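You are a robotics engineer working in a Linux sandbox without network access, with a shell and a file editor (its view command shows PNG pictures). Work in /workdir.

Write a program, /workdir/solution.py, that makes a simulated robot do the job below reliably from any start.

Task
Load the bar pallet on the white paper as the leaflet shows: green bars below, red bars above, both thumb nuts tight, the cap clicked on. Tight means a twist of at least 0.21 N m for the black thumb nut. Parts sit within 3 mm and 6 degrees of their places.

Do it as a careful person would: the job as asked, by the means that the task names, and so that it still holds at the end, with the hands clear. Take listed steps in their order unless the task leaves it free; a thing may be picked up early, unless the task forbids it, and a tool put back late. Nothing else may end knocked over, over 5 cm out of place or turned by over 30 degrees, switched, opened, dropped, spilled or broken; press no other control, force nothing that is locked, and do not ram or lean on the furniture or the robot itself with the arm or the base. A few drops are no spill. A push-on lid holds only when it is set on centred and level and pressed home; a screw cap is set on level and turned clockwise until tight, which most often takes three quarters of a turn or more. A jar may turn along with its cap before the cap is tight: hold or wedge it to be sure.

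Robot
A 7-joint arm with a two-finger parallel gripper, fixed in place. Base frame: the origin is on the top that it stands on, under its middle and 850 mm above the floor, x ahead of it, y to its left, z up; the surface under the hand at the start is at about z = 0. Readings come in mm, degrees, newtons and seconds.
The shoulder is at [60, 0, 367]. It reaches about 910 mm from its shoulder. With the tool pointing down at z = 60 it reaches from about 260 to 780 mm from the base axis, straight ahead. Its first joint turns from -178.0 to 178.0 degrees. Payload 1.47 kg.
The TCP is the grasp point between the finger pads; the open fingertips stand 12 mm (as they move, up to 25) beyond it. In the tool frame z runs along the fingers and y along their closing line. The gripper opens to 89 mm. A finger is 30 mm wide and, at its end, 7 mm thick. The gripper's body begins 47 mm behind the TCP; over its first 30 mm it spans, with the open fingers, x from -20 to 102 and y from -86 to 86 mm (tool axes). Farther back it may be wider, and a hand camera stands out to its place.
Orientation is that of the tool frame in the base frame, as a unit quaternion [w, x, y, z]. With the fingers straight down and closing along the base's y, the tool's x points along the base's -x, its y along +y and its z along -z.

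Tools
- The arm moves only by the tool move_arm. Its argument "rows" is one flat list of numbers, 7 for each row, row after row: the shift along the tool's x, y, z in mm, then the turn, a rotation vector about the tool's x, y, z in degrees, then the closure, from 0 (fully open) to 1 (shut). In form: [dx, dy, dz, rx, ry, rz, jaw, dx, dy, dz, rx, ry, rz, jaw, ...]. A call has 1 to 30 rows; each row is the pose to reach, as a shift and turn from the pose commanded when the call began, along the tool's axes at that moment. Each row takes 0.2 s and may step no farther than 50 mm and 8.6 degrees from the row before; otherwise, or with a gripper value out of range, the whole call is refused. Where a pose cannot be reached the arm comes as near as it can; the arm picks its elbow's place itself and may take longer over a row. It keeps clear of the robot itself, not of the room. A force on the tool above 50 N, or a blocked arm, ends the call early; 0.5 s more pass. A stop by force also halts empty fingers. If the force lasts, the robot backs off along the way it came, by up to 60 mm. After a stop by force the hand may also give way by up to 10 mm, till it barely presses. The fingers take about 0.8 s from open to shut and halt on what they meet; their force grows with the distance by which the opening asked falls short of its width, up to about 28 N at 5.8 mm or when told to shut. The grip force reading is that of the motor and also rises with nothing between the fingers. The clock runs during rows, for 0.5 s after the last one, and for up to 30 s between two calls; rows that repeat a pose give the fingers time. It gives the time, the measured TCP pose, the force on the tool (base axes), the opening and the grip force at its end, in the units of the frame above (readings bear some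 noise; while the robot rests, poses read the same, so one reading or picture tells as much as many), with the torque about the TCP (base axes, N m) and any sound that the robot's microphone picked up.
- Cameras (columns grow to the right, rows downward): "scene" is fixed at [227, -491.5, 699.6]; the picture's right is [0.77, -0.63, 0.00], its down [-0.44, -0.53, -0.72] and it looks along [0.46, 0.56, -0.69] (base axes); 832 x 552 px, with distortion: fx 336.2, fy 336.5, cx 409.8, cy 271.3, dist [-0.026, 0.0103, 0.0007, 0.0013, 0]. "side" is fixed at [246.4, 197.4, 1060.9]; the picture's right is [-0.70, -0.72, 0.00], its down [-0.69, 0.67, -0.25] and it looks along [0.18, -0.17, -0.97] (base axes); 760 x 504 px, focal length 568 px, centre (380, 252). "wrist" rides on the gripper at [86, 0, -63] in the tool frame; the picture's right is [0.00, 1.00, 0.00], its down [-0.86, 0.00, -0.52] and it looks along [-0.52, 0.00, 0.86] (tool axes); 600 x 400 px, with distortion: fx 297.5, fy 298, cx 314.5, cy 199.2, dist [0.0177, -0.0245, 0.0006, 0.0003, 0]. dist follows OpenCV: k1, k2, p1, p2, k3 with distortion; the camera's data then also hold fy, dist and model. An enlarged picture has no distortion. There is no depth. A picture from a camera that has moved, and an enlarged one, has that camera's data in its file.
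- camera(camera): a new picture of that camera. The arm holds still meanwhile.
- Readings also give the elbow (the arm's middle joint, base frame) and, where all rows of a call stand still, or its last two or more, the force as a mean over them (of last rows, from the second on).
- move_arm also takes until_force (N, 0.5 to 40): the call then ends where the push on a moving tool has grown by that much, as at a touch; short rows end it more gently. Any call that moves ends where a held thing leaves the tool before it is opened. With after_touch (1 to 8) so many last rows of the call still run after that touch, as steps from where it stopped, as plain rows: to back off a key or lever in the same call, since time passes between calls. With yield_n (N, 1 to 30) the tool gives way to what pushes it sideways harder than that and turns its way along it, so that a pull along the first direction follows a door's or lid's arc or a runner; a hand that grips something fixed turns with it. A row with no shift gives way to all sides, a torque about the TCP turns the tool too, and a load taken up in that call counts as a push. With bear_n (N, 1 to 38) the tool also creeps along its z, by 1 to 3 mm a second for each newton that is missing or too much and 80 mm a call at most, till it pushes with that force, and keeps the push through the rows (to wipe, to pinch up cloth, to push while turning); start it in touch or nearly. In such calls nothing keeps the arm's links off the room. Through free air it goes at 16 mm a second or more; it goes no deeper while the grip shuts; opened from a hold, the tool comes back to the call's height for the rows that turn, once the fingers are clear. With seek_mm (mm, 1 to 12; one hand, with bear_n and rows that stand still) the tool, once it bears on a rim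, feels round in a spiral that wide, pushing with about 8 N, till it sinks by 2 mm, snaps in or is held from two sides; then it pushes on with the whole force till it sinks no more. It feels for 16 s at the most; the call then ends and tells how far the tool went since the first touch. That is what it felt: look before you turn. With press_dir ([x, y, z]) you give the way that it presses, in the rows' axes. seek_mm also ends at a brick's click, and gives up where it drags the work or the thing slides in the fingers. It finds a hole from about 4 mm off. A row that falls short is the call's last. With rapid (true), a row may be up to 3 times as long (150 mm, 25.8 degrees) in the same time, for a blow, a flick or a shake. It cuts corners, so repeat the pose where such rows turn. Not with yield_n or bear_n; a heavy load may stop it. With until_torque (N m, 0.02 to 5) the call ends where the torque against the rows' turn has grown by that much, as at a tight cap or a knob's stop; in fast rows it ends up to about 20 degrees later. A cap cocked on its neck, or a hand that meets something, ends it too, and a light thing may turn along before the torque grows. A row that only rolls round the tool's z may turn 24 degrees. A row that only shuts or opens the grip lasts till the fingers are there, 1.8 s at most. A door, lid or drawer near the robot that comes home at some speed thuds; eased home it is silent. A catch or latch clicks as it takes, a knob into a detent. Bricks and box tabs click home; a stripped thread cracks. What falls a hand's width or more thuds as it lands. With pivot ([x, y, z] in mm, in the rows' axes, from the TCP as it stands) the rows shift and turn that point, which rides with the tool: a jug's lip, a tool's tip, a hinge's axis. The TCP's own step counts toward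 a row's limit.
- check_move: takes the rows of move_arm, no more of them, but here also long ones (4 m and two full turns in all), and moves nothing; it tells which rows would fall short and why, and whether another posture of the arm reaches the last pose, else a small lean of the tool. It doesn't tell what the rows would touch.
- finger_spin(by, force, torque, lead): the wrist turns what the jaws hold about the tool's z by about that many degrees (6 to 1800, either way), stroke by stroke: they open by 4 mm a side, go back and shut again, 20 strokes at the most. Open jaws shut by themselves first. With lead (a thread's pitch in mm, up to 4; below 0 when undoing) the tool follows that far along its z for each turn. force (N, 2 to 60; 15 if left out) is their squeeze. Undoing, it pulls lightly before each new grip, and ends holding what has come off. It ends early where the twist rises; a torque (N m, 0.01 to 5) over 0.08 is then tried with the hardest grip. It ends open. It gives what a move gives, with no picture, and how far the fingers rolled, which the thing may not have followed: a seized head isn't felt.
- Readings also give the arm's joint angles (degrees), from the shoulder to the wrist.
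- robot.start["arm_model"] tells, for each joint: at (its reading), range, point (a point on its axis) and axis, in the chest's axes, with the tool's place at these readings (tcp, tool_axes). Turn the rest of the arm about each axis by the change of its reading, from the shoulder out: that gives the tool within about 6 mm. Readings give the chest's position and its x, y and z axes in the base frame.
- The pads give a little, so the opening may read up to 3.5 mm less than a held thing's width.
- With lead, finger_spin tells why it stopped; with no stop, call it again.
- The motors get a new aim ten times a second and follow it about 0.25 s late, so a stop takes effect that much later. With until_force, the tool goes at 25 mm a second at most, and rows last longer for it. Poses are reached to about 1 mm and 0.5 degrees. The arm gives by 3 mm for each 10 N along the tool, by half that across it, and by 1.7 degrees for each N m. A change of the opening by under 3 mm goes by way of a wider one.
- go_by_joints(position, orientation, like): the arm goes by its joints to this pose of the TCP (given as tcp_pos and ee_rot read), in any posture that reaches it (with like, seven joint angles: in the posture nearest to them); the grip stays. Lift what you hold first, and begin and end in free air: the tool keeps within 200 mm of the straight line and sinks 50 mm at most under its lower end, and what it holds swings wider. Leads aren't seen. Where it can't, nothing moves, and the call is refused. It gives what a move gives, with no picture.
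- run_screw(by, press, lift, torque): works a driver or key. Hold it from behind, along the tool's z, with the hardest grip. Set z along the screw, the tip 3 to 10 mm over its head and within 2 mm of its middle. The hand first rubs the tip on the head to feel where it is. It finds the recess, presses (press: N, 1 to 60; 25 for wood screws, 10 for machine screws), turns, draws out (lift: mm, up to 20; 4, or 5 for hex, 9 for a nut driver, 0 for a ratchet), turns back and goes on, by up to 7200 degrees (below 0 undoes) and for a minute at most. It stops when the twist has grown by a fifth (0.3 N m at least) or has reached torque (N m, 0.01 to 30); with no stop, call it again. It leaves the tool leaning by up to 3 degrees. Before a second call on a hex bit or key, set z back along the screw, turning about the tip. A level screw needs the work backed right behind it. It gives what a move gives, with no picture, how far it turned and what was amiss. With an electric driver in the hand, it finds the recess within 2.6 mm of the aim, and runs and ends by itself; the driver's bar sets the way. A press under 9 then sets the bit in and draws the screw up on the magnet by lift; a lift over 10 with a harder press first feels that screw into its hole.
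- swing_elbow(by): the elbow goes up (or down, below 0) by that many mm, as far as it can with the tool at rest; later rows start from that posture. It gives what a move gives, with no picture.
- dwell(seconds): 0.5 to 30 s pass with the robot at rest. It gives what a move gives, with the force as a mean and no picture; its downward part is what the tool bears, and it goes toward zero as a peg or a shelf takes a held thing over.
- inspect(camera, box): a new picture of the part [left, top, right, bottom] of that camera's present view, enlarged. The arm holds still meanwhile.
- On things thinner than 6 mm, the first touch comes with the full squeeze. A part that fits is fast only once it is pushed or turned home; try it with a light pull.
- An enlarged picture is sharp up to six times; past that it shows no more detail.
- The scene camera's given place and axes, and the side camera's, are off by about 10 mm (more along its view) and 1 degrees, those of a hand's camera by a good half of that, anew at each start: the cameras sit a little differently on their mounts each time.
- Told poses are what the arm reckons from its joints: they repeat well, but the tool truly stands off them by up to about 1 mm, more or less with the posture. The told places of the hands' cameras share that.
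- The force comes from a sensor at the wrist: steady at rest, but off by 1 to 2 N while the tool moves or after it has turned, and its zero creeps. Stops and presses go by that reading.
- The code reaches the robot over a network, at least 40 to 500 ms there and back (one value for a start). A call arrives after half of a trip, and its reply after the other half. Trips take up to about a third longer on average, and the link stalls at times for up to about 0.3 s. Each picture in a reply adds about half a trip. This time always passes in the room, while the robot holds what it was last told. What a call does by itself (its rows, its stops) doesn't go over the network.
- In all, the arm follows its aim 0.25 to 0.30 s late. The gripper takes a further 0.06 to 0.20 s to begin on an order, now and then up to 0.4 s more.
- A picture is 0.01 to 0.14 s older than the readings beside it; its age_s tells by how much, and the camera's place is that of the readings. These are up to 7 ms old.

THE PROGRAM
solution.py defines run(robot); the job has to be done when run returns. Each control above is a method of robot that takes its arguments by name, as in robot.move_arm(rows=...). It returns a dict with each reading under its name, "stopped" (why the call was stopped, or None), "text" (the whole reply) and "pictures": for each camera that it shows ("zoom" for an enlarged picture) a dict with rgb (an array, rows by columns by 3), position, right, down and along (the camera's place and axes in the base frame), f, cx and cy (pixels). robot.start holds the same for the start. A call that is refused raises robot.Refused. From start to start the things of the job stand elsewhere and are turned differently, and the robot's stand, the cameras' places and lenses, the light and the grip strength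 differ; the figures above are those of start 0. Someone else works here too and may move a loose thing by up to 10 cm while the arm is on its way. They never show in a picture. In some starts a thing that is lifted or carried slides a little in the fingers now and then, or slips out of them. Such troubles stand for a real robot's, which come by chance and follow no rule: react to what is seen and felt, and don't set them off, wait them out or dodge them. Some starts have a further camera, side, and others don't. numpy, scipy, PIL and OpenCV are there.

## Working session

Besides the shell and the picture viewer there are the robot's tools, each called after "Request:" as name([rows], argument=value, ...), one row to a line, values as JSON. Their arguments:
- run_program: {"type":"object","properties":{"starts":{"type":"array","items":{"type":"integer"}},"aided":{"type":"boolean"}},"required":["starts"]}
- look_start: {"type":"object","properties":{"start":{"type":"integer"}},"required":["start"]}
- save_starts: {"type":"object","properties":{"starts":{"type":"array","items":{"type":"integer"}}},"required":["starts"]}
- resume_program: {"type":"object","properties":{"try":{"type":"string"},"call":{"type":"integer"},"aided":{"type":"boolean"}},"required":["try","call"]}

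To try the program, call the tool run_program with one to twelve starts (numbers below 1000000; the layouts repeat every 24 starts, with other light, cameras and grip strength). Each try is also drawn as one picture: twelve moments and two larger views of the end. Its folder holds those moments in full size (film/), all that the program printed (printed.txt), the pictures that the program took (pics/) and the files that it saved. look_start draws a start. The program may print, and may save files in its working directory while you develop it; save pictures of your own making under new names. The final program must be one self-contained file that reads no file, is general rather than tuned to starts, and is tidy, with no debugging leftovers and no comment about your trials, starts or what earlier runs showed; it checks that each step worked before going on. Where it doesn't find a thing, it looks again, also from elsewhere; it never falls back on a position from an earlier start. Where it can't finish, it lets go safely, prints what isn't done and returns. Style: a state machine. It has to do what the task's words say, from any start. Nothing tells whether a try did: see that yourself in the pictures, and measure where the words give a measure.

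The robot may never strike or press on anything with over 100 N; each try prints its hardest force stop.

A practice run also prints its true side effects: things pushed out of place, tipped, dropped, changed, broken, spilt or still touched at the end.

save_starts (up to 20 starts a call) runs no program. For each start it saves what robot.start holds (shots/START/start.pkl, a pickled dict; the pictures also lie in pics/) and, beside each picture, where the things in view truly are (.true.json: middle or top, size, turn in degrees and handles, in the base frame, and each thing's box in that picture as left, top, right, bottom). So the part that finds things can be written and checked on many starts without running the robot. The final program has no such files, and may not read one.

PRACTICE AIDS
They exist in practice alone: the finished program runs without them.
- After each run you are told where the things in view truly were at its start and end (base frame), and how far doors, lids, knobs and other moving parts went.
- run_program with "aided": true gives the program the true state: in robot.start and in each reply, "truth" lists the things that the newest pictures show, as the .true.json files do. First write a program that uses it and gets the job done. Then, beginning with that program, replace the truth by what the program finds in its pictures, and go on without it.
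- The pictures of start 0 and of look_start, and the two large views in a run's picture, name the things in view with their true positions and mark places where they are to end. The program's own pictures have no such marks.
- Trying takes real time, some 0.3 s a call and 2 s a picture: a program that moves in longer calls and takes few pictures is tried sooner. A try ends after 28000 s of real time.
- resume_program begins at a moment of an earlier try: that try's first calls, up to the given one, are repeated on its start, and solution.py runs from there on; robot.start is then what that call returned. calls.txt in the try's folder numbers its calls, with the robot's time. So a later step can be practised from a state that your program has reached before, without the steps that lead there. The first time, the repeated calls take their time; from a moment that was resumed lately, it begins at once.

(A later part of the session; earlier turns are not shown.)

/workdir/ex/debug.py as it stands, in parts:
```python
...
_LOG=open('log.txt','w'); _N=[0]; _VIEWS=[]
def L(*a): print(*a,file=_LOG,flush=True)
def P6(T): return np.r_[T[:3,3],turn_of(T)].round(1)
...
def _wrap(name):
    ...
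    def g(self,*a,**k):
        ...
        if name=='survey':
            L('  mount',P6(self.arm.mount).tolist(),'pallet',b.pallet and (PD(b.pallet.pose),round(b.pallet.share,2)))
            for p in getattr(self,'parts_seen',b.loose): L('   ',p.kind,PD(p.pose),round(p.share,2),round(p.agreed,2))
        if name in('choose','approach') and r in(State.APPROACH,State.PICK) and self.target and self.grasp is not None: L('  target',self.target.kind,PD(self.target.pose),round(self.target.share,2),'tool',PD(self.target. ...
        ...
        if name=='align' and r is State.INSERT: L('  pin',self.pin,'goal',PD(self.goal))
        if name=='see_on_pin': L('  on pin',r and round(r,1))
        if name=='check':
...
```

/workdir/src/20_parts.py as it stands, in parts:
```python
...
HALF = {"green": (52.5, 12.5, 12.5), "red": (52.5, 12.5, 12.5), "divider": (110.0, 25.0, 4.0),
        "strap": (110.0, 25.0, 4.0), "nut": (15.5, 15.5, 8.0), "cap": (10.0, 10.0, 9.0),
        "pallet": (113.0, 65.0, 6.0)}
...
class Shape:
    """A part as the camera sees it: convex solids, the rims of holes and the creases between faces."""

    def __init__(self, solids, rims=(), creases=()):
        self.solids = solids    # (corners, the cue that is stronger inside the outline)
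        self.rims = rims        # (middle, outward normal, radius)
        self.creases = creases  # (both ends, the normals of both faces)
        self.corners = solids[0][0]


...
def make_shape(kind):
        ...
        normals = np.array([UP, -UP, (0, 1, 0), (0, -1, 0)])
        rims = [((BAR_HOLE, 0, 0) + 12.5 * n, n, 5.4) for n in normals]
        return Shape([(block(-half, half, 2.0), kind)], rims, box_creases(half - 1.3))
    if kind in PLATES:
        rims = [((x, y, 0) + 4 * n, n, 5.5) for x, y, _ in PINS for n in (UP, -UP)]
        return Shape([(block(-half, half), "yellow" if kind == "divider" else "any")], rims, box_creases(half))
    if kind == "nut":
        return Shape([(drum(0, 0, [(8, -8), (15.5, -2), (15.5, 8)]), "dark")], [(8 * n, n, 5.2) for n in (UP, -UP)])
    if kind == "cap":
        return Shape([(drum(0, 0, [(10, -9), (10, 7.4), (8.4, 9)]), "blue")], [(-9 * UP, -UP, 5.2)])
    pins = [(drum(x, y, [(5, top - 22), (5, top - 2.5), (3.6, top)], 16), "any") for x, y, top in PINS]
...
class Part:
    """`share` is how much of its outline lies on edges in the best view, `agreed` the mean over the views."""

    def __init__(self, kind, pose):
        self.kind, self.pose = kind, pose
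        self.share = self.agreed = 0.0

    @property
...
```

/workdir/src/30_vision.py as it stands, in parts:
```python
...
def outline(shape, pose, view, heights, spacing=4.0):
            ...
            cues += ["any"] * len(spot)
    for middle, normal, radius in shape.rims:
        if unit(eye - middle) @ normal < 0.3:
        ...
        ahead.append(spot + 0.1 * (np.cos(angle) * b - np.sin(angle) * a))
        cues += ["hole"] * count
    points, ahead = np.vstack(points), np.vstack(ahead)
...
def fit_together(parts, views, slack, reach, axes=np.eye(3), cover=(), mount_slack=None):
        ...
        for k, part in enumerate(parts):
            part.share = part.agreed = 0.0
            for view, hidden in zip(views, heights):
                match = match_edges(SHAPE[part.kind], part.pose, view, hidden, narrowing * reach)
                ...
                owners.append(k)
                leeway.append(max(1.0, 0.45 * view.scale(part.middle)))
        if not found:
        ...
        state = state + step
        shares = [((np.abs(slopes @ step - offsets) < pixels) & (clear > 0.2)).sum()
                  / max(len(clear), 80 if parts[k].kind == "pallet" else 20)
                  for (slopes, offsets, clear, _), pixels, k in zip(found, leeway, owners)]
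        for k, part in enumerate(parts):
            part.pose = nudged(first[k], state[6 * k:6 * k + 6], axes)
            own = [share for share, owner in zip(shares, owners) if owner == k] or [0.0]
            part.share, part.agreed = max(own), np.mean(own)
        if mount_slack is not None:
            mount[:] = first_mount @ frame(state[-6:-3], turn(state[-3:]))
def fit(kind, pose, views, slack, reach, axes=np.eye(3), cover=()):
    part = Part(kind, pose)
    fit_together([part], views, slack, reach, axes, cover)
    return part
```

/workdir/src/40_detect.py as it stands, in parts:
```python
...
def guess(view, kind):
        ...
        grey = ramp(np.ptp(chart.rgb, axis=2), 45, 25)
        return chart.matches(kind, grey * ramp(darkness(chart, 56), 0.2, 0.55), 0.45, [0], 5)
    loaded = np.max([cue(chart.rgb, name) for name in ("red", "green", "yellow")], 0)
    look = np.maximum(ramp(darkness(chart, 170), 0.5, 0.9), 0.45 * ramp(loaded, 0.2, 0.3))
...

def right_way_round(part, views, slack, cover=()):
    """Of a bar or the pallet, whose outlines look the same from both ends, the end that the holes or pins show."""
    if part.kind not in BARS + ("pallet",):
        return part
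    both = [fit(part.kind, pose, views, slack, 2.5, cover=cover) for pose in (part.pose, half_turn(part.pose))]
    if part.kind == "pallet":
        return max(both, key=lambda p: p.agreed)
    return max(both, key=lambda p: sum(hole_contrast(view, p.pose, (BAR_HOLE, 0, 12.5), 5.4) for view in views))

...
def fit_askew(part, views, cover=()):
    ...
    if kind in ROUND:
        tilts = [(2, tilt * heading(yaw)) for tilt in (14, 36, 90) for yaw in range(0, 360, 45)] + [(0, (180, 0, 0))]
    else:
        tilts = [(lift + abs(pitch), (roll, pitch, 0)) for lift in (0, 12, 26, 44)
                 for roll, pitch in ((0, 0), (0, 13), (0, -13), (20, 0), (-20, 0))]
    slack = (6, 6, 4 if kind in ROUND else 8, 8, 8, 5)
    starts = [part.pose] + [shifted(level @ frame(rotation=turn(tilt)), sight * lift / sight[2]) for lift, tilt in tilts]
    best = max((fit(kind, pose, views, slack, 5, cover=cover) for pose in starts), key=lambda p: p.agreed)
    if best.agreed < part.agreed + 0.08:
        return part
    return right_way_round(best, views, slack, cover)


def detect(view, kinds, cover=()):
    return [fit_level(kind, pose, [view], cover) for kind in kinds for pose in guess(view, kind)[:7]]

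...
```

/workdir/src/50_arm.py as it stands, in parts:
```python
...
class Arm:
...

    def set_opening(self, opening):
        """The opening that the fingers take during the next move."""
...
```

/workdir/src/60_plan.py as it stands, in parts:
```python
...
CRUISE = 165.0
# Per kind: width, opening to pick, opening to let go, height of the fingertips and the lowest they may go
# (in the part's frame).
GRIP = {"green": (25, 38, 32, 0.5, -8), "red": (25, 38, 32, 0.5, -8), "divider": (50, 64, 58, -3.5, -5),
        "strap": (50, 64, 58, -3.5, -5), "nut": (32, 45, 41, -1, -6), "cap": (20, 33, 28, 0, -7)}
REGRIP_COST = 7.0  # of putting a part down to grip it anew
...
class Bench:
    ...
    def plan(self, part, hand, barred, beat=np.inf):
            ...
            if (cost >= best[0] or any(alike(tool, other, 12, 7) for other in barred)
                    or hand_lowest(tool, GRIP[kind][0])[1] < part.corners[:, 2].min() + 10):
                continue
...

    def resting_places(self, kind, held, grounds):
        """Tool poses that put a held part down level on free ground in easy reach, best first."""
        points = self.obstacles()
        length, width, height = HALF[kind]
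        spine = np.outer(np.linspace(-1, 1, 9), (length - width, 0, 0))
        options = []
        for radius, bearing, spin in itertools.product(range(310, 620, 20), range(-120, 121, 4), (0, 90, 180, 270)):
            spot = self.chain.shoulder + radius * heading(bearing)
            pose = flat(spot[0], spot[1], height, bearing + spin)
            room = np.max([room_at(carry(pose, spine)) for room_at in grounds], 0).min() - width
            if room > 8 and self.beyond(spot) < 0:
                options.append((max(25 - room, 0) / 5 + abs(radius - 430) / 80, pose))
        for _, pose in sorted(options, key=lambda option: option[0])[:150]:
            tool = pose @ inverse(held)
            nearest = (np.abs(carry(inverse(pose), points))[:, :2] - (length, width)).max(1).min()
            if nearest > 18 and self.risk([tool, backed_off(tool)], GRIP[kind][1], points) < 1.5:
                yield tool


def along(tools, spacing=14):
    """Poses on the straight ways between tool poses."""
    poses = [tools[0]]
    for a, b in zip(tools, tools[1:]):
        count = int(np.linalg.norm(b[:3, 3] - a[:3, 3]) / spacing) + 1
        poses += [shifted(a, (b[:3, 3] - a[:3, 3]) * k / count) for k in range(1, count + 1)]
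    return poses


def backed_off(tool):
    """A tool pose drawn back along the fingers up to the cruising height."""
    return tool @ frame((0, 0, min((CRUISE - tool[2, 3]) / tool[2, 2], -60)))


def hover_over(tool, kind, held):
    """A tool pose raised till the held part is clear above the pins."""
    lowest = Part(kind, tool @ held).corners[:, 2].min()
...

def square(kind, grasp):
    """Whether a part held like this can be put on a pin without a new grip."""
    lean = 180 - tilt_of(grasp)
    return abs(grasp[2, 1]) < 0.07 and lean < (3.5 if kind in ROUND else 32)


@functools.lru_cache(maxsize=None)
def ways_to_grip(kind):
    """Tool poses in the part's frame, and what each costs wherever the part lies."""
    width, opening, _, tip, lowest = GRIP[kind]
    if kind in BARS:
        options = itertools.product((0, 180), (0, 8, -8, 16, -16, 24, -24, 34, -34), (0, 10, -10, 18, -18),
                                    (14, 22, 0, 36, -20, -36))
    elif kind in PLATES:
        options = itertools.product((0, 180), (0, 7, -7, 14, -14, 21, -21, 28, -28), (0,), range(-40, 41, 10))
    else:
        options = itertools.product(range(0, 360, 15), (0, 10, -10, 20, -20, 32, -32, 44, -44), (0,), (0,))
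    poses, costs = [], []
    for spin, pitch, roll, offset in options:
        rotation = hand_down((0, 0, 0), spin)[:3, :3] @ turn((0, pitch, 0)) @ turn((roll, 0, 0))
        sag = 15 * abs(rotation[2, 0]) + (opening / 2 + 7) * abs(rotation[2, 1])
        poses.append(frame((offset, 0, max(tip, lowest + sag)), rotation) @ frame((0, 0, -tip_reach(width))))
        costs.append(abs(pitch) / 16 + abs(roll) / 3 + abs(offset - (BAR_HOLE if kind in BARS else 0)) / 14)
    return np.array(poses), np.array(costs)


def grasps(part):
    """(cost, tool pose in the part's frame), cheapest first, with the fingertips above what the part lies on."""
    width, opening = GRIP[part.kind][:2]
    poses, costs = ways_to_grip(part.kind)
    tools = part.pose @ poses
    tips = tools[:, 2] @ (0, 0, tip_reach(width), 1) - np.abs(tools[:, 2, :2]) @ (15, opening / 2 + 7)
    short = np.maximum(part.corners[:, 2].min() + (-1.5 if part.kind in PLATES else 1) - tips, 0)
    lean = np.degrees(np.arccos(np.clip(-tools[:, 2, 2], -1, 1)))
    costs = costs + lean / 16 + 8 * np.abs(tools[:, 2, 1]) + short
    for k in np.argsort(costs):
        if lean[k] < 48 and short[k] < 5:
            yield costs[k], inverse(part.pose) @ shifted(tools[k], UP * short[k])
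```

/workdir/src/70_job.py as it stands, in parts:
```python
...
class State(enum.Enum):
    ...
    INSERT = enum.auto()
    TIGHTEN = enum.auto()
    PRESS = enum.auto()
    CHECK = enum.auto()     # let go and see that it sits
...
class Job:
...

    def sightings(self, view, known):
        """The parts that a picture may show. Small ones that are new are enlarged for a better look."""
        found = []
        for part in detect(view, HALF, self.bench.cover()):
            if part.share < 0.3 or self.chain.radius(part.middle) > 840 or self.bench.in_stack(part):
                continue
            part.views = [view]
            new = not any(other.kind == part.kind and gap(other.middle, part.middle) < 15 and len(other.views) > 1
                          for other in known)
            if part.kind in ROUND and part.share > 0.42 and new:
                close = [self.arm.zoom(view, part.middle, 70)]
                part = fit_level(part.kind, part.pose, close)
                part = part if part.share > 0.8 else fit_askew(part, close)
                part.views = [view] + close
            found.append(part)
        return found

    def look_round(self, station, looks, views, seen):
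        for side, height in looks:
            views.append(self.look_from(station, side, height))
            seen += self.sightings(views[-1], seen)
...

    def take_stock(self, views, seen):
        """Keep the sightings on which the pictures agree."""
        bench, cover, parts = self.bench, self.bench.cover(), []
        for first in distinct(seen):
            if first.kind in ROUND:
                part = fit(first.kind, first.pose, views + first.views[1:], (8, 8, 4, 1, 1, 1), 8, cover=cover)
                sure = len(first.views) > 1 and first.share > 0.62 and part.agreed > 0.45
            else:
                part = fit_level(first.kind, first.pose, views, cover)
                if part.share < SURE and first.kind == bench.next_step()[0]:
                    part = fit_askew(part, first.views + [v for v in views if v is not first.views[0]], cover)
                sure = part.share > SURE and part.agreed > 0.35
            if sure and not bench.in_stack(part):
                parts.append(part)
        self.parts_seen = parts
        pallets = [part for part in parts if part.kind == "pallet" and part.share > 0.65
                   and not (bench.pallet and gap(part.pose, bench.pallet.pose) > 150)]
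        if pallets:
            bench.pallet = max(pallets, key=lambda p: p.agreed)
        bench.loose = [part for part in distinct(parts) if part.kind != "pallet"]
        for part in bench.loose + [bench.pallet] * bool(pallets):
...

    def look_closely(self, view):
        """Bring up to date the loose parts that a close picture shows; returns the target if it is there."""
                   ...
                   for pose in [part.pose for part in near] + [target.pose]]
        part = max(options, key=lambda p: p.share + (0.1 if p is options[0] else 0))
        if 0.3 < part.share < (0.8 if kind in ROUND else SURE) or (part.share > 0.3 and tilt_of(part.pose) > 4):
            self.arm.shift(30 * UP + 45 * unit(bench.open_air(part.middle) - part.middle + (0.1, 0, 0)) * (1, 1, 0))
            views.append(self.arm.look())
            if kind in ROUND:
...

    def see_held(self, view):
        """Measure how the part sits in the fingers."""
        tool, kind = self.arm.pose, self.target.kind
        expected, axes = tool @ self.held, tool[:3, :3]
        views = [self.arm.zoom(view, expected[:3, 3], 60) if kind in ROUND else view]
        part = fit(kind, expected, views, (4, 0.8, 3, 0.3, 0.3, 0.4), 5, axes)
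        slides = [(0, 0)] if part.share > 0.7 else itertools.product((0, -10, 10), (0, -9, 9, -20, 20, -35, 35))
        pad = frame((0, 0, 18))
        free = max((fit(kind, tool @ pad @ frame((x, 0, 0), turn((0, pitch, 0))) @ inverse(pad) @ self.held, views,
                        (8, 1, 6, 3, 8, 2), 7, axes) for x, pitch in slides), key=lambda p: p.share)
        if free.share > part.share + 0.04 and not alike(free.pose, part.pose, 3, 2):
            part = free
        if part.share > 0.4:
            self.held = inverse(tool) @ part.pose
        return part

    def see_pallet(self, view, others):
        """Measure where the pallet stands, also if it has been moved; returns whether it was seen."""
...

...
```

View /workdir/tmp/a.png

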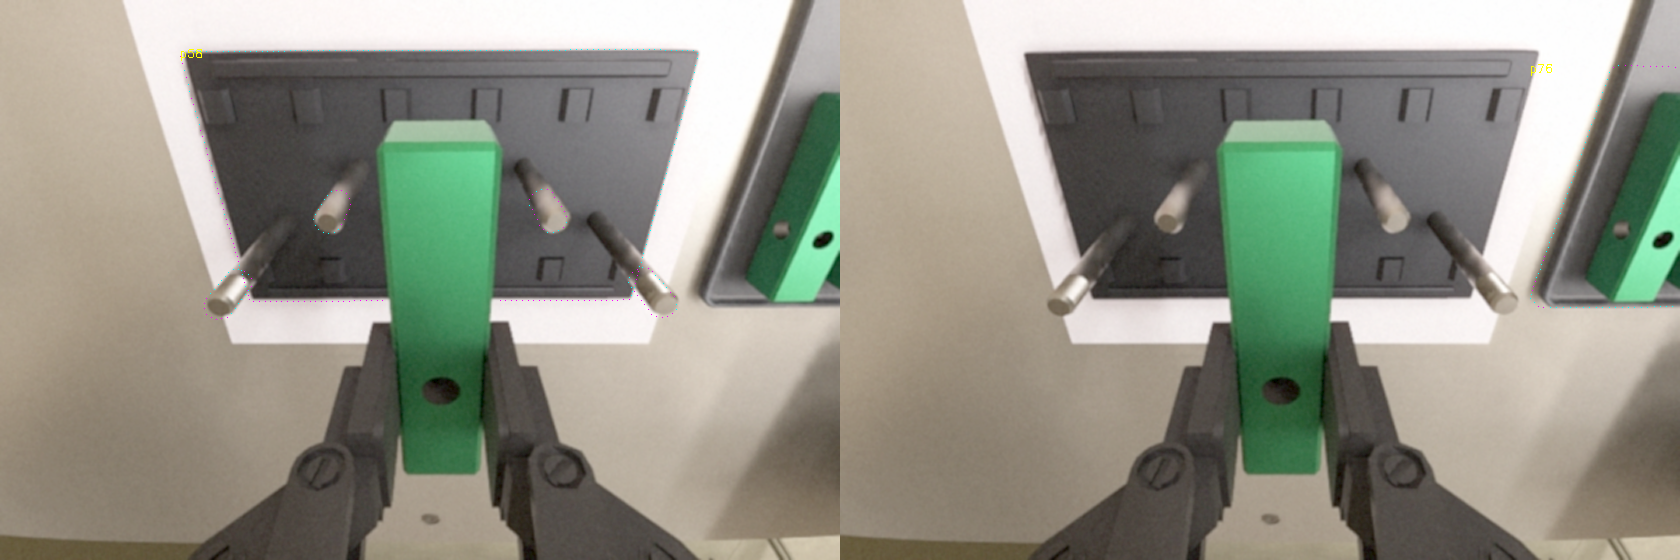

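```bash
cd /workdir && cp -r src tmp/src_012 && python3 - <<'E'
exec(open('/workdir/ex/sub.py').read())
# ---- shapes
sub('20_parts.py','''    """A part as the camera sees it: convex solids, the rims of holes and the creases between faces."""

    def __init__(self, solids, rims=(), creases=()):
        self.solids = solids    # (corners, the cue that is stronger inside the outline)
        self.rims = rims        # (middle, outward normal, radius)
        self.creases = creases  # (both ends, the normals of both faces)
        self.corners = solids[0][0]
''','''    """A part as the camera sees it: convex solids, round rims and the creases between faces."""

    def __init__(self, solids, rims=(), creases=(), corners=None):
        self.solids = solids    # (corners, the cue that is stronger inside the outline)
        self.rims = rims        # (middle, outward normal, radius, cue)
        self.creases = creases  # (both ends, the normals of both faces)
        self.corners = solids[0][0] if corners is None else corners
''')
sub('20_parts.py','12.5 * n, n, 5.4) for','12.5 * n, n, 5.4, "hole") for')
sub('20_parts.py','4 * n, n, 5.5) for','4 * n, n, 5.5, "hole") for')
sub('20_parts.py','''        return Shape([(drum(0, 0, [(8, -8), (15.5, -2), (15.5, 8)]), "dark")], [(8 * n, n, 5.2) for n in (UP, -UP)])
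''','''        knob = drum(0, 0, [(15.7, -3), (15.7, 8)], 48)
        rims = [(8 * UP, UP, 5.1, "any"), (8 * UP, UP, 15.7, "any"),
                (-8 * UP, -UP, 5.1, "hole"), (-8 * UP, -UP, 11.0, "any"), (-3 * UP, -UP, 15.7, "any")]
        return Shape([(knob, "dark")], rims, corners=np.vstack([knob, drum(0, 0, [(11, -8)])]))
''')
sub('20_parts.py','[(-9 * UP, -UP, 5.2)])','[(-9 * UP, -UP, 5.2, "hole")])')
sub('20_parts.py','"nut": (15.5, 15.5, 8.0)','"nut": (15.7, 15.7, 8.0)')
sub('20_parts.py','''    """`share` is how much of its outline lies on edges in the best view, `agreed` the mean over the views."""
''','''    """A part at a pose.

    `share` is how much of its outline lies on edges in the best view, `agreed` the mean of that over
    the views, and `score` the count of outline points on an edge less a penalty for the others.
    """
''')
sub('20_parts.py','''        self.share = self.agreed = 0.0
''','''        self.share = self.agreed = self.score = 0.0
        self.views = []
''')
# ---- vision
sub('30_vision.py','for middle, normal, radius in shape.rims:','for middle, normal, radius, name in shape.rims:')
sub('30_vision.py','cues += ["hole"] * count','cues += [name] * count')
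sub('30_vision.py','''            part.share = part.agreed = 0.0
''','''            part.share = part.agreed = part.score = 0.0
''')
sub('30_vision.py','leeway.append(max(1.0, 0.45 * view.scale(part.middle)))','leeway.append(max(1.0, (0.9 if part.kind == "pallet" else 0.45) * view.scale(part.middle)))')
sub('30_vision.py','''        shares = [((np.abs(slopes @ step - offsets) < pixels) & (clear > 0.2)).sum()
                  / max(len(clear), 80 if parts[k].kind == "pallet" else 20)
                  for (slopes, offsets, clear, _), pixels, k in zip(found, leeway, owners)]
        for k, part in enumerate(parts):
            part.pose = nudged(first[k], state[6 * k:6 * k + 6], axes)
            own = [share for share, owner in zip(shares, owners) if owner == k] or [0.0]
            part.share, part.agreed = max(own), np.mean(own)
''','''        hits = [(np.abs(slopes @ step - offsets) < pixels) & (clear > 0.2)
                for (slopes, offsets, clear, _), pixels in zip(found, leeway)]
        for k, part in enumerate(parts):
            part.pose = nudged(first[k], state[6 * k:6 * k + 6], axes)
            own = [hit for hit, owner in zip(hits, owners) if owner == k]
            shares = [hit.sum() / max(len(hit), 80 if part.kind == "pallet" else 20) for hit in own] or [0.0]
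            part.share, part.agreed = max(shares), np.mean(shares)
            part.score = sum(hit.sum() - 0.7 * (~hit).sum() for hit in own)
''')
sub('30_vision.py','''    fit_together([part], views, slack, reach, axes, cover)
''','''    part.views = views
    fit_together([part], views, slack, reach, axes, cover)
''')
# ---- detect
sub('40_detect.py','''        return chart.matches(kind, grey * ramp(darkness(chart, 56), 0.2, 0.55), 0.45, [0], 5)
''','''        look = (grey * ramp(darkness(chart, 56), 0.2, 0.55)).astype(np.float32)
        filled = cv2.morphologyEx(look, cv2.MORPH_CLOSE, cv2.getStructuringElement(cv2.MORPH_ELLIPSE, (13, 13)))
        poses = chart.matches(kind, look, 0.45, [0], 5)[:5]
        return poses + [pose for pose in chart.matches(kind, (2 * filled + look) / 3, 0.3, [0], 5)
                        if not any(overlap(kind, pose, other) for other in poses)]
''')
sub('40_detect.py','''    """Of a bar or the pallet, whose outlines look the same from both ends, the end that the holes or pins show."""
    if part.kind not in BARS + ("pallet",):
        return part
    both = [fit(part.kind, pose, views, slack, 2.5, cover=cover) for pose in (part.pose, half_turn(part.pose))]
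    if part.kind == "pallet":
        return max(both, key=lambda p: p.agreed)
''','''    """Of a part whose outline looks the same from both ends, the way round that its holes or pins show."""
    if part.kind in PLATES:
        return part
    other = upside_down(part) if part.kind in ROUND else half_turn(part.pose)
    both = [fit(part.kind, pose, views, slack, 2.5, cover=cover) for pose in (part.pose, other)]
    if part.kind not in BARS:
        return max(both, key=lambda p: p.score)
''')
sub('40_detect.py','''def right_way_round(''','''def upside_down(part):
    return part.pose @ frame((0, 0, 5 if part.kind == "nut" else 0), turn((180, 0, 0)))


def right_way_round(''')
sub('40_detect.py','''        tilts = [(2, tilt * heading(yaw)) for tilt in (14, 36, 90) for yaw in range(0, 360, 45)] + [(0, (180, 0, 0))]
''','''        tilts = [(2, tilt * heading(yaw)) for tilt in (14, 40, 90, 135) for yaw in range(0, 360, 45)]
        tilts += [(lift, (tilt, 0, 0)) for lift in (0, 25, 50, 75) for tilt in (0, 180)]
''')
sub('40_detect.py','''    slack = (6, 6, 4 if kind in ROUND else 8, 8, 8, 5)
''','''    slack = (6, 6, 8, 12, 12, 12) if kind in ROUND else (6, 6, 8, 8, 8, 5)
''')
sub('40_detect.py','''    best = max((fit(kind, pose, views, slack, 5, cover=cover) for pose in starts), key=lambda p: p.agreed)
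    if best.agreed < part.agreed + 0.08:
        return part
    return right_way_round(best, views, slack, cover)
''','''    best = max((fit(kind, pose, views, slack, 5, cover=cover) for pose in starts), key=lambda p: p.score)
    best = right_way_round(fit(kind, best.pose, views, slack, 4, cover=cover), views, slack, cover)
    return best if best.score > part.score + 0.15 * abs(best.score) else part
''')
sub('40_detect.py','for pose in guess(view, kind)[:7]]','for pose in guess(view, kind)[:8]]')
# ---- plan
s=open('/workdir/src/60_plan.py').read()
a=s.index('    def resting_places'); b=s.index('def along(')
s=s[:a]+'''    def resting_places(self, kind, held, grounds):
        """Tool poses that put a held part down on free ground in easy reach, best first."""
        points, rest = self.obstacles(), put_down(kind, held)
        length, width, _ = HALF[kind]
        spine = np.outer(np.linspace(-1, 1, 9), (length - width, 0, 0))
        options = []
        for radius, bearing in itertools.product(range(310, 620, 20), range(-120, 121, 4)):
            spot = self.chain.shoulder + radius * heading(bearing)
            for spin in (0, 90, 180, 270) if self.beyond(spot) < 0 else ():
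                pose = flat(spot[0], spot[1], 0, bearing + spin)
                room = np.max([room_at(carry(pose, spine)) for room_at in grounds], 0).min() - width
                if room > 8:
                    options.append((max(35 - room, 0) / 6 + abs(radius - 430) / 80, pose))
        places = []
        for cost, pose in sorted(options, key=lambda option: option[0]):
            nearest = (np.abs(carry(inverse(pose), points))[:, :2] - (length, width)).max(1).min()
            if nearest > 20 and len(places) < 40:
                places.append((cost + self.risk([pose @ rest, backed_off(pose @ rest)], GRIP[kind][1], points), pose @ rest))
        return [tool for cost, tool in sorted(places, key=lambda place: place[0]) if cost < np.inf]


def put_down(kind, held):
    """The tool pose that rests a held part on the origin, as nearly upright as the hand can lean."""
    axis, opening = held[:3, 2], GRIP[kind][1]
    for lean in np.arange(min(180 - tilt_of(held), 50), -4, -4):
        tool = hand_down((0, 0, 0), 0) @ frame(rotation=turn(lean * unit(np.cross(axis, -UP))))
        part = Part(kind, tool @ held)
        tips, body = hand_lowest(tool, opening)
        lowest = min(part.corners[:, 2].min(), tips)
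        if body > lowest + 9:
            break
    return inverse(flat(*part.middle[:2], lowest, 0 if kind in ROUND else yaw_of(part.pose))) @ tool


'''+s[b:]
a=s.index('def square(')
s=s[:a]+'''def square(kind, grasp):
    """Whether a part held like this can be put on a pin without a new grip.

    A bar that is held far from its hole jams on the pin.
    """
    lean, pads = 180 - tilt_of(grasp), carry(grasp, (0, 0, 19))
    if kind in BARS and abs(pads[0] - BAR_HOLE) > 28:
        return False
    return abs(grasp[2, 1]) < 0.07 and lean < (3.5 if kind in ROUND else 32)


@functools.lru_cache(maxsize=None)
def ways_to_grip(kind):
    """Tool poses in the part's frame, and what each costs wherever the part lies."""
    width, opening, _, tip = GRIP[kind]
    if kind in BARS:
        options = itertools.product((0, 180), (0, 8, -8, 16, -16, 24, -24, 34, -34), (0, 10, -10, 18, -18),
                                    (14, 24, 4, 34, -6, -22, -36))
    elif kind in PLATES:
        options = itertools.product((0, 180), (0, 7, -7, 14, -14, 21, -21, 28, -28), (0,), range(-40, 41, 10))
    else:
        options = itertools.product(range(0, 360, 15), range(-180, 180, 10), (0,), (0,))
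    poses, costs = [], []
    for spin, pitch, roll, offset in options:
        rotation = hand_down((0, 0, 0), spin)[:3, :3] @ turn((0, pitch, 0)) @ turn((roll, 0, 0))
        sag = 15 * abs(rotation[2, 0]) + (opening / 2 + 7) * abs(rotation[2, 1])
        height = tip if kind in ROUND else max(tip, sag - (8 if kind in BARS else 5))
        poses.append(frame((offset, 0, height), rotation) @ frame((0, 0, -tip_reach(width))))
        costs.append(abs(pitch) / 16 + abs(roll) / 3 + abs(offset - (BAR_HOLE if kind in BARS else 0)) / 14)
    return np.array(poses), np.array(costs)


def grasps(part):
    """(cost, tool pose in the part's frame), cheapest first, with the fingertips above what the part lies on."""
    width, opening, _, tip = GRIP[part.kind]
    poses, costs = ways_to_grip(part.kind)
    level = np.degrees(np.arctan2(part.pose[2, 1], part.pose[2, 0])) if part.kind in ROUND else 0
    tools = part.pose @ flat(0, 0, 0, level) @ poses
    slope, roll, down = np.abs(tools[:, 2, 0]), np.abs(tools[:, 2, 1]), np.clip(-tools[:, 2, 2], 1e-3, 1)
    room = tools[:, 2] @ (0, 0, tip_reach(width), 1) - (opening / 2 + 7) * roll - part.corners[:, 2].min()
    lean = np.degrees(np.arccos(down))
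    if part.kind in ROUND:
        # A leaning finger takes the part with its lower corner.
        aside = np.clip(15 - (room - 1.5 - 4 * down) / np.maximum(slope, 1e-3), 0, 10)
        depth = np.minimum(4, (room - 1.5 - (15 - aside) * slope) / down)
        tools[:, :3, 3] += (aside * np.sign(tools[:, 2, 0]))[:, None] * tools[:, :3, 0] + depth[:, None] * tools[:, :3, 2]
        costs, fits = costs + (lean / 42) ** 2 + aside / 12 + (4 - depth) / 4, (lean < 56) & (depth > 0.3)
    else:
        short = np.maximum(15 * slope - room + (-1.5 if part.kind in PLATES else 1), 0)
        tools[:, 2, 3] += short
        costs, fits = costs + lean / 16 + short, (lean < 48) & (short < 5)
    costs = costs + 8 * roll
    return [(costs[k], inverse(part.pose) @ tools[k]) for k in np.argsort(costs) if fits[k]]
'''
s=s.replace('''# Per kind: width, opening to pick, opening to let go, height of the fingertips and the lowest they may go
# (in the part's frame).
GRIP = {"green": (25, 38, 32, 0.5, -8), "red": (25, 38, 32, 0.5, -8), "divider": (50, 64, 58, -3.5, -5),
        "strap": (50, 64, 58, -3.5, -5), "nut": (32, 45, 41, -1, -6), "cap": (20, 33, 28, 0, -7)}''','''# Per kind: width, opening to pick, opening to let go, and the height in the part at which the fingers aim.
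GRIP = {"green": (25, 38, 32, 0.5), "red": (25, 38, 32, 0.5), "divider": (50, 64, 58, -3.5),
        "strap": (50, 64, 58, -3.5), "nut": (32, 45, 41, 2.5), "cap": (20, 33, 28, 3.0)}''')
s=s.replace("< part.corners[:, 2].min() + 10):","< part.corners[:, 2].min() + 9):")
open('/workdir/src/60_plan.py','w').write(s)
# ---- arm
sub('50_arm.py','''    def set_opening(self, opening):''','''    def screw(self, point, degrees, force):
        """Press down and turn clockwise about the upright through a point."""
        axis, rows = frame(point), []
        for angle in np.linspace(0, -degrees, 30):
            change = inverse(self.aim) @ axis @ flat(0, 0, 0, angle) @ inverse(axis) @ self.aim
            spin = -angle * self.aim[2, :3] * -1
            rows += [*change[:3, 3], *spin, self.closure]
        self.call("move_arm", rows=[float(v) for v in rows], bear_n=force, press_dir=(-self.aim[2, :3]).tolist())
        self.aim = self.pose

    def set_opening(self, opening):''')
sub('50_arm.py','spin = -angle * self.aim[2, :3] * -1\n            rows += [*change[:3, 3], *spin, self.closure]','rows += [*change[:3, 3], *(angle * self.aim[2, :3]), self.closure]')
E
cat > tmp/edit.py <<'E'
s=open('/workdir/src/70_job.py').read()
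def rep(name,nxt,new):
    global s
    a=s.index('    def %s('%name); b=s.index(nxt,a+10)
    s=s[:a]+new+'\n'+s[b:]
rep('sightings','    def look_round(','''    def sightings(self, view, known):
        """The parts that a picture may show. Small ones count only once they have been enlarged."""
        bench, found, hunches = self.bench, [], 0
        for part in detect(view, HALF, bench.cover()):
            if self.chain.radius(part.middle) > 840 or bench.in_stack(part):
                continue
            if part.kind in ROUND:
                if any(other.kind == part.kind and gap(other.middle, part.middle) < 15 for other in known):
                    continue
                if part.share < 0.55:
                    if part.kind != bench.next_step()[0] or bench.beyond(part.middle) > 100 or hunches == 3:
                        continue
                    hunches += 1
                close = [self.arm.zoom(view, part.middle, 70)]
                part = fit_level(part.kind, part.pose, close)
                part = part if part.share > 0.8 else fit_askew(part, close)
            if part.share > 0.3 or part.kind in ROUND:
                found.append(part)
        return found
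''')
rep('take_stock','    def look_closely(','''    def take_stock(self, views, seen):
        """Keep the sightings on which the pictures agree."""
        bench, cover, parts = self.bench, self.bench.cover(), []
        for first in distinct(seen):
            if first.kind in ROUND:
                part = fit(first.kind, first.pose, views + first.views, (8, 8, 6, 1, 1, 1), 8, cover=cover)
                sure = first.share > 0.6 and part.agreed > 0.42
            else:
                part = fit_level(first.kind, first.pose, views, cover)
                if part.share < SURE and first.kind == bench.next_step()[0]:
                    part = fit_askew(part, first.views + [v for v in views if v is not first.views[0]], cover)
                sure = part.share > SURE and part.agreed > 0.35
            if sure and not bench.in_stack(part):
                parts.append(part)
        pallets = [part for part in parts if part.kind == "pallet" and part.share > 0.65 and part.score > 150]
        bench.pallet = max(pallets, key=lambda p: p.score, default=bench.pallet)
        bench.loose = [part for part in distinct(parts) if part.kind != "pallet"]
        for part in bench.loose + [bench.pallet] * bool(pallets):
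            bench.widen(part)
''')
s=s.replace('''        part = max(options, key=lambda p: p.share + (0.1 if p is options[0] else 0))
''','''        part = max(options, key=lambda p: p.share + (0.1 if p is options[0] else 0))
        if kind in ROUND:
            part = right_way_round(part, views, (5, 5, 3, 0.7, 0.7, 0.7))
''')
s=s.replace("if 0.3 < part.share < (0.8 if kind in ROUND else SURE) or (part.share > 0.3 and tilt_of(part.pose) > 4):","if (near or part.share > 0.3) and (part.share < (0.8 if kind in ROUND else SURE) or tilt_of(part.pose) > 4):")
rep('see_held','    def see_pallet(','''    def see_held(self, view):
        """Measure how the part sits in the fingers, also if it has slid or turned in them."""
        tool, kind = self.arm.pose, self.target.kind
        expected, axes = tool @ self.held, tool[:3, :3]
        views = [self.arm.zoom(view, expected[:3, 3], 60) if kind in ROUND else view]
        part = fit(kind, expected, views, (4, 0.8, 3, 0.3, 0.3, 0.4), 5, axes)
        slides = [(0, 0)] if part.share > 0.7 else itertools.product((0, -10, 10), (0, -9, 9, -20, 20, -35, 35, -60, 60))
        pad = tool @ frame((0, 0, 18))
        starts = [pad @ frame((x, 0, 0), turn((0, pitch, 0))) @ inverse(pad) @ expected for x, pitch in slides]
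        starts += [upside_down(part)] if kind in ROUND else []
        free = max((fit(kind, pose, views, (8, 1, 6, 3, 8, 2), 7, axes) for pose in starts), key=lambda p: p.score)
        if free.score > part.score + 0.07 * abs(free.score) and not alike(free.pose, part.pose, 3, 2):
            part = free
        if part.share > 0.4:
            self.held = inverse(tool) @ part.pose
        return part
''')
s=s.replace("key=lambda p: p.share)\n        if pallet.share > 0.5:","key=lambda p: p.score)\n        if pallet.share > 0.5:")
s=s.replace('''            starts = [shifted(pose, (known.middle[2] - pose[2, 3]) * UP) for pose in starts]
''','''            starts = [shifted(pose, (known.middle[2] - pose[2, 3]) * UP) for pose in starts if gap(pose, known.pose) < 130]
''')
rep('set_down','    def align(','''    def set_down(self):
        arm, bench, kind = self.arm, self.bench, self.target.kind
        if not self.holding():
            return self.lost()
        visit = self.tries[State.SET_DOWN]
        view = self.look_from(bench.stations[visit // 2 % len(bench.stations) - 1], 90 * (-1) ** visit, 300)
        if not self.holding():
            return self.lost()
        part = self.see_held(view)
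        places = bench.resting_places(kind, self.held, bench.grounds + [plain_ground(view, [part.corners])])
        tool = next((tool for tool in places[:4] if self.go(backed_off(tool)) or not self.holding()), None)
        if tool is None or not self.holding():
            return State.SET_DOWN
        arm.move(shifted(tool, 40 * UP), step=25)
        if arm.move(shifted(tool, 8 * UP), step=5, until_force=5):
            arm.move(shifted(tool, -6 * UP), step=2, until_force=4)
        if not self.holding():
            return self.lost()
        if arm.pose[2, 3] - tool[2, 3] > 14:
            self.rise()
            return State.SET_DOWN
        pose = arm.pose @ self.held
        if kind not in ROUND or tilt_of(pose) < 35:
            pose = flat(*pose[:2, 3], arm.pose[2, 3] - tool[2, 3] + HALF[kind][2], yaw_of(pose) * (kind not in ROUND))
        bench.loose.append(Part(kind, pose))
        self.held = None
        arm.grip(GRIP[kind][1])
        self.rise()
        return State.CHOOSE
''')
rep('insert','    def press(','''    def insert(self):
        arm, kind, goal = self.arm, self.target.kind, self.goal
        entry = PINS[0 if kind in PLATES else self.pin][2] - self.bench.seat(kind, self.pin)[2, 3] + HALF[kind][2]
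        arm.move(shifted(goal, (entry + 5) * UP), step=8)
        for attempt, push in enumerate((4, 4) if kind in ROUND else (7, 13, 13)):
            fast = kind not in ROUND and arm.aim[2, 3] > goal[2, 3] + 9
            touched = fast and not arm.move(shifted(goal, 6 * UP), step=5, until_force=push)
            touched = touched or not arm.move(shifted(goal, -5 * UP), step=2, until_force=push)
            if not self.holding():
                return self.lost()
            height = arm.pose[2, 3] - goal[2, 3]
            if not touched or height > entry + 4:
                break
            if kind == "nut" and height > entry - 6 and (attempt or self.tries[State.INSERT] == 1):
                return State.THREAD
            if kind == "cap" and height < entry - 3:
                return State.PRESS
            if kind not in ROUND and (abs(height) < 3.5 or (attempt and height < entry - 2 * HALF[kind][2] - 3)):
                return State.CHECK
            if attempt == (0 if height > entry - 4 else 1):
                arm.feel_in(6, 4 if height > entry - 4 else 2)
                arm.shift(2 * UP)
        return self.draw_off()

    def draw_off(self):
        """Lift the part off the pin for another try; one that binds is let go, so as not to drag the pallet."""
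        arm = self.arm
        lift = hover_over(self.goal, self.target.kind, self.held)[2, 3] - arm.aim[2, 3]
        arm.shift(min(lift, 4) * UP)
        return State.ALIGN if arm.shift(max(lift - 4, 1) * UP, step=5, until_force=9) else State.CHECK

    def thread(self):
        """Turn the nut under light pressure, and try by a light pull whether the thread has caught."""
        arm = self.arm
        arm.screw((arm.pose @ self.held)[:3, 3], 225, 5)
        if not self.holding():
            return self.lost()
        arm.shift(1.5 * UP)
        if arm.shift(6 * UP, step=1, until_force=3):
            return self.draw_off()
        arm.shift(-1.5 * UP)
        return State.TIGHTEN

    def tighten(self):
        """Turn the nut down, gripping it anew each time at the height at which it is seen."""
        arm, bench = self.arm, self.bench
        self.held, height, tight = None, 11.0, False
        for _ in range(8):
            arm.grip(GRIP["nut"][1])
            arm.unwind(WOUND)
            arm.shift(25 * UP)
            seat = bench.seat("nut", self.pin)[:3, 3]
            grip = hand_down((0, 0, tip_reach(GRIP["nut"][0]) - 4), self.chain.bearing(seat) - WOUND)
            self.go(shifted(grip, seat + (height + 28) * UP))
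            view = arm.look()
            self.see_pallet(view, [Part("nut", frame(seat + height * UP))])
            nut = self.see_on_pin(view, height)
            if nut is None:
                return self.lost()
            height = nut.middle[2] - seat[2]
            if tight and height < 2:
                return State.CHECK
            arm.move(shifted(grip, bench.seat("nut", self.pin)[:3, 3] + height * UP), step=5, until_force=7)
            stopped = arm.call("finger_spin", by=int(np.clip(360 * height / THREAD_PITCH + 400, 400, 1400)), force=15,
                               torque=NUT_TORQUE, lead=THREAD_PITCH)
            arm.aim = arm.pose
            tight = "torque asked for" in (stopped or "")
            height = max(height - arm.reading.get("fingers rolled", 0) / 360 * THREAD_PITCH, 0)
        return State.FINISH
''')
s=s.replace('''        """The part near its place on the pin, and how far above its seat it is; None if it isn't there."""''','''        """The part on its pin, about so far above its seat; None if it isn't there."""''')
s=s.replace('''        there = part.share > 0.35 and gap(part.middle, seat) < 3.5
        return part.middle[2] - seat[2, 3] if there else None
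''','''        return part if part.share > 0.35 and gap(part.middle, seat) < 3.5 else None
''')
s=s.replace('''        height = self.last = self.see_on_pin(view, 0)
        if height is None or abs(height) > (3 if kind in ROUND else 7):
''','''        part = self.see_on_pin(view, 0)
        if part is None or abs(part.middle[2] - bench.seat(kind, self.pin)[2, 3]) > (3 if kind in ROUND else 7):
''')
s=s.replace('''    TIGHTEN = enum.auto()
''','''    THREAD = enum.auto()    # start a nut on its thread
    TIGHTEN = enum.auto()
''')
open('/workdir/src/70_job.py','w').write(s)
s=open('/workdir/ex/debug.py').read()
s=s.replace("L('  on pin',r and round(r,1))","L('  on pin',r and round(r.middle[2]-b.seat(self.target.kind,self.pin)[2,3],1),r and (round(r.share,2),carry(inverse(b.seat(self.target.kind,self.pin)),r.middle)[:2].round(1).tolist()))")
s=s.replace("getattr(self,'parts_seen',b.loose)","b.loose").replace("round(b.pallet.share,2)))\n            for","round(b.pallet.share,2),round(b.pallet.score)))\n            for")
s=s.replace("def L(*a): print(*a,file=_LOG,flush=True)","def L(*a): print(' '.join(map(str,a)).replace('np.float64',''),file=_LOG,flush=True)")
open('/workdir/ex/debug.py','w').write(s)
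E
python3 tmp/edit.py && ./build.sh && time python3 ex/p1.py 2 3 4 5 9 13 15 20
```

```text
1711 solution.py
2 24  g0 g1 g2(r158 x24 p-8 ro0) g3(r154 x24 p-8 ro0) g9(r165 x13 p16 ro0 ST) d0 r0 r0 r0 r0 r1 s0 n0 n0 c0
3 24  g1 g1 g3(r159 x24 p-8 ro0) g3(r154 x24 p-8 ro0) g9(r165 x13 p16 ro0 ST) d0 r0 r0 r0 r0 r0 s0 n0 n0 c0
4 22  g0 g0 g0 g3(r222 x14 p0 ro0) g5(r209 x23 p-8 ro0) d3(r763 x-9 p-14 ro0) r0 r0 r1 r1 r10(r164 x34 p8 ro0) s0 n0 n0 c0
5 24  g0 g1 g2(r160 x24 p-8 ro0) g4(r186 x34 p8 ro0) g9(r171 x13 p16 ro0 ST) d1 r0 r0 r0 r0 r0 s0 n0 n0 c0
9 12  g0 g1 g1 g2(r477 x14 p0 ro0) g4(r219 x23 p-8 ro0) d3(r755 x-19 p7 ro0) r0 r0 r0 r0 r0 s0 n0 n0 c0
13 19  g0 g0 g2(r222 x14 p0 ro0) g2(r189 x34 p0 ro0) g12(r132 x13 p-16 ro0 ST) d3(r763 x-9 p-14 ro0) r0 r0 r0 r1 r1 s0 n0 n0 c0
15 12  g0 g0 g0 g3(r159 x24 p-8 ro0) g3(r154 x24 p-8 ro0) d0 r0 r0 r0 r0 r0 s0 n0 n0 c0
20 16  g0 g0 g0 g2(r454 x13 p0 ro0) g3(r165 x24 p8 ro0) d3(r763 x0 p14 ro0) r0 r0 r0 r0 r8(r125 x14 p-16 ro0) s0 n0 n0 c0
real	2m33.335s
user	2m28.596s
sys	0m3.284s
```

```bash
cd /workdir
cat > ex/mkres.py <<'E'
import sys,pickle,base64
run,n,state=sys.argv[1:4]
S=pickle.load(open(f'/workdir/runs/{run}/state{n}.pkl','rb')); st=pickle.load(open(f"/workdir/shots/{int(run.split('start')[1])%24}/start.pkl",'rb'))
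open('/workdir/tmp/resume.py','w').write(f'''
import base64 as _b64
_S=_pk.loads(_b64.b64decode({base64.b64encode(pickle.dumps(S))!r}))
_MODEL={dict(arm_model=st['arm_model'],**{'chest position':list(st['chest position'])})!r}
def _resume(self):
    self.arm.mount[:]=_S['mount']; b=self.bench
    for k,v in _S['bench'].items():
        if k=='loose': b.loose=[Part(a,p) for a,p,s in v]
        elif k=='pallet': b.pallet=Part(v[0],v[1])
        else: setattr(b,k,v)
    self.arm.set_opening(self.arm.opening)
    state=State.{state}
    while state is not State.END:
        self.tries[state]+=1
        if self.tries[state]>(4 if state is State.SURVEY else 14): state=State.FINISH
        state=getattr(self,state.name.lower())()
Job.run=_resume
_chain=Chain.__init__
Chain.__init__=lambda s,st:_chain(s,st if 'arm_model' in st else _MODEL)
''')
E
ls runs/012_start20/state* runs/012_start3/state* | tr '\n' ' '; python3 - <<'E'
exec(open('/workdir/dev.py').read())
# offline check of round-part planning in odd orientations
sys.path.insert(0,'/workdir/ex'); from p1 import bench
b=bench(4,np.random.default_rng(0)); b.stations=[np.array([380,130,0.]),np.array([220,450,0.])]
b.seated=[(k,p) for k,_,ps in LEAFLET[:4] for p in ps]; b.loose=[]
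for kind,tilts in (('nut',(0,7,44,90,135,180)),('cap',(0,26,90,180))):
    if kind=='cap': b.seated+=[('nut',0),('nut',4)]
    for tilt in tilts:
        out=[]
        for yaw in (0,70,140,210,280):
            p=Part(kind,frame((400,300,0),turn(tilt*heading(yaw)))); p.pose[2,3]-=p.corners[:,2].min(); b.loose=[p]
            t=time.time(); c,g=b.plan(p,np.eye(4),[])
            if g is None: out.append('FAIL'); continue
            held=inverse(g); rest=put_down(kind,held); q=Part(kind,rest@held)
            b.loose=[]; n=len(b.resting_places(kind,held,[lambda pts:np.full(len(pts),60.)])) if not square(kind,g) and yaw==0 else ''
            out.append('c%.0f lean%.0f'%(c,180-tilt_of(p.pose@g))+('' if square(kind,g) else ' ->%.0f/%.0f gap%.0f n%s'%(tilt_of(q.pose),180-tilt_of(rest),q.corners[:,2].min(),n))+' %.0fs'%(time.time()-t))
        print(kind,tilt,out)
E
```

```text
runs/012_start20/state115.pkl runs/012_start20/state136.pkl runs/012_start20/state159.pkl runs/012_start20/state181.pkl runs/012_start20/state200.pkl runs/012_start20/state262.pkl runs/012_start20/state283.pkl runs/012_start20/state310.pkl runs/012_start20/state332.pkl runs/012_start20/state54.pkl runs/012_start20/state73.pkl runs/012_start20/state92.pkl runs/012_start3/state104.pkl runs/012_start3/state151.pkl runs/012_start3/state173.pkl runs/012_start3/state195.pkl runs/012_start3/state214.pkl runs/012_start3/state233.pkl runs/012_start3/state253.pkl runs/012_start3/state276.pkl runs/012_start3/state390.pkl runs/012_start3/state416.pkl runs/012_start3/state49.pkl runs/012_start3/state84.pkl nut 0 ['c0 lean0 1s', 'c0 lean0 1s', 'c0 lean0 1s', 'c0 lean0 1s', 'c0 lean0 1s']
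nut 7 ['c1 lean7 0s', 'c1 lean7 0s', 'c1 lean7 0s', 'c1 lean7 0s', 'c1 lean7 0s']
nut 44 ['c10 lean4 ->8/32 gap0 n25 1s', 'c10 lean14 ->0/30 gap0 n 0s', 'c9 lean34 ->0/10 gap0 n 0s', 'c3 lean44 0s', 'c10 lean14 ->0/30 gap0 n 0s']
nut 90 ['c13 lean0 ->56/34 gap-0 n25 1s', 'c13 lean10 ->46/34 gap0 n 0s', 'c12 lean30 ->10/50 gap1 n 0s', 'c13 lean10 ->30/50 gap-0 n 0s', 'c13 lean10 ->46/34 gap0 n 0s']
nut 135 ['c16 lean5 ->96/34 gap0 n25 1s', 'c15 lean15 ->86/34 gap0 n 0s', 'c14 lean35 ->50/50 gap0 n 0s', 'c16 lean5 ->96/34 gap0 n 0s', 'c16 lean5 ->96/34 gap0 n 0s']
nut 180 ['c19 lean30 ->100/50 gap3 n10 2s', 'c19 lean30 ->116/34 gap-0 n 1s', 'c19 lean30 ->100/50 gap3 n 0s', 'c19 lean30 ->116/34 gap0 n 1s', 'c19 lean30 ->116/34 gap0 n 1s']
cap 0 ['c0 lean0 1s', 'c0 lean0 1s', 'c0 lean0 1s', 'c0 lean0 1s', 'c0 lean0 1s']
cap 26 ['c6 lean26 0s', 'c3 lean26 0s', 'c1 lean26 0s', 'c2 lean26 0s', 'c4 lean26 0s']
cap 90 ['c13 lean0 ->56/34 gap-0 n25 1s', 'c13 lean10 ->46/34 gap0 n 0s', 'c12 lean30 ->10/50 gap4 n 0s', 'c13 lean10 ->30/50 gap-0 n 0s', 'c13 lean10 ->46/34 gap0 n 0s']
cap 180 ['c19 lean30 ->120/30 gap3 n25 2s', 'c19 lean30 ->120/30 gap3 n 1s', 'c19 lean30 ->120/30 gap3 n 1s', 'c19 lean30 ->100/50 gap10 n 1s', 'c19 lean30 ->100/50 gap10 n 1s']
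```

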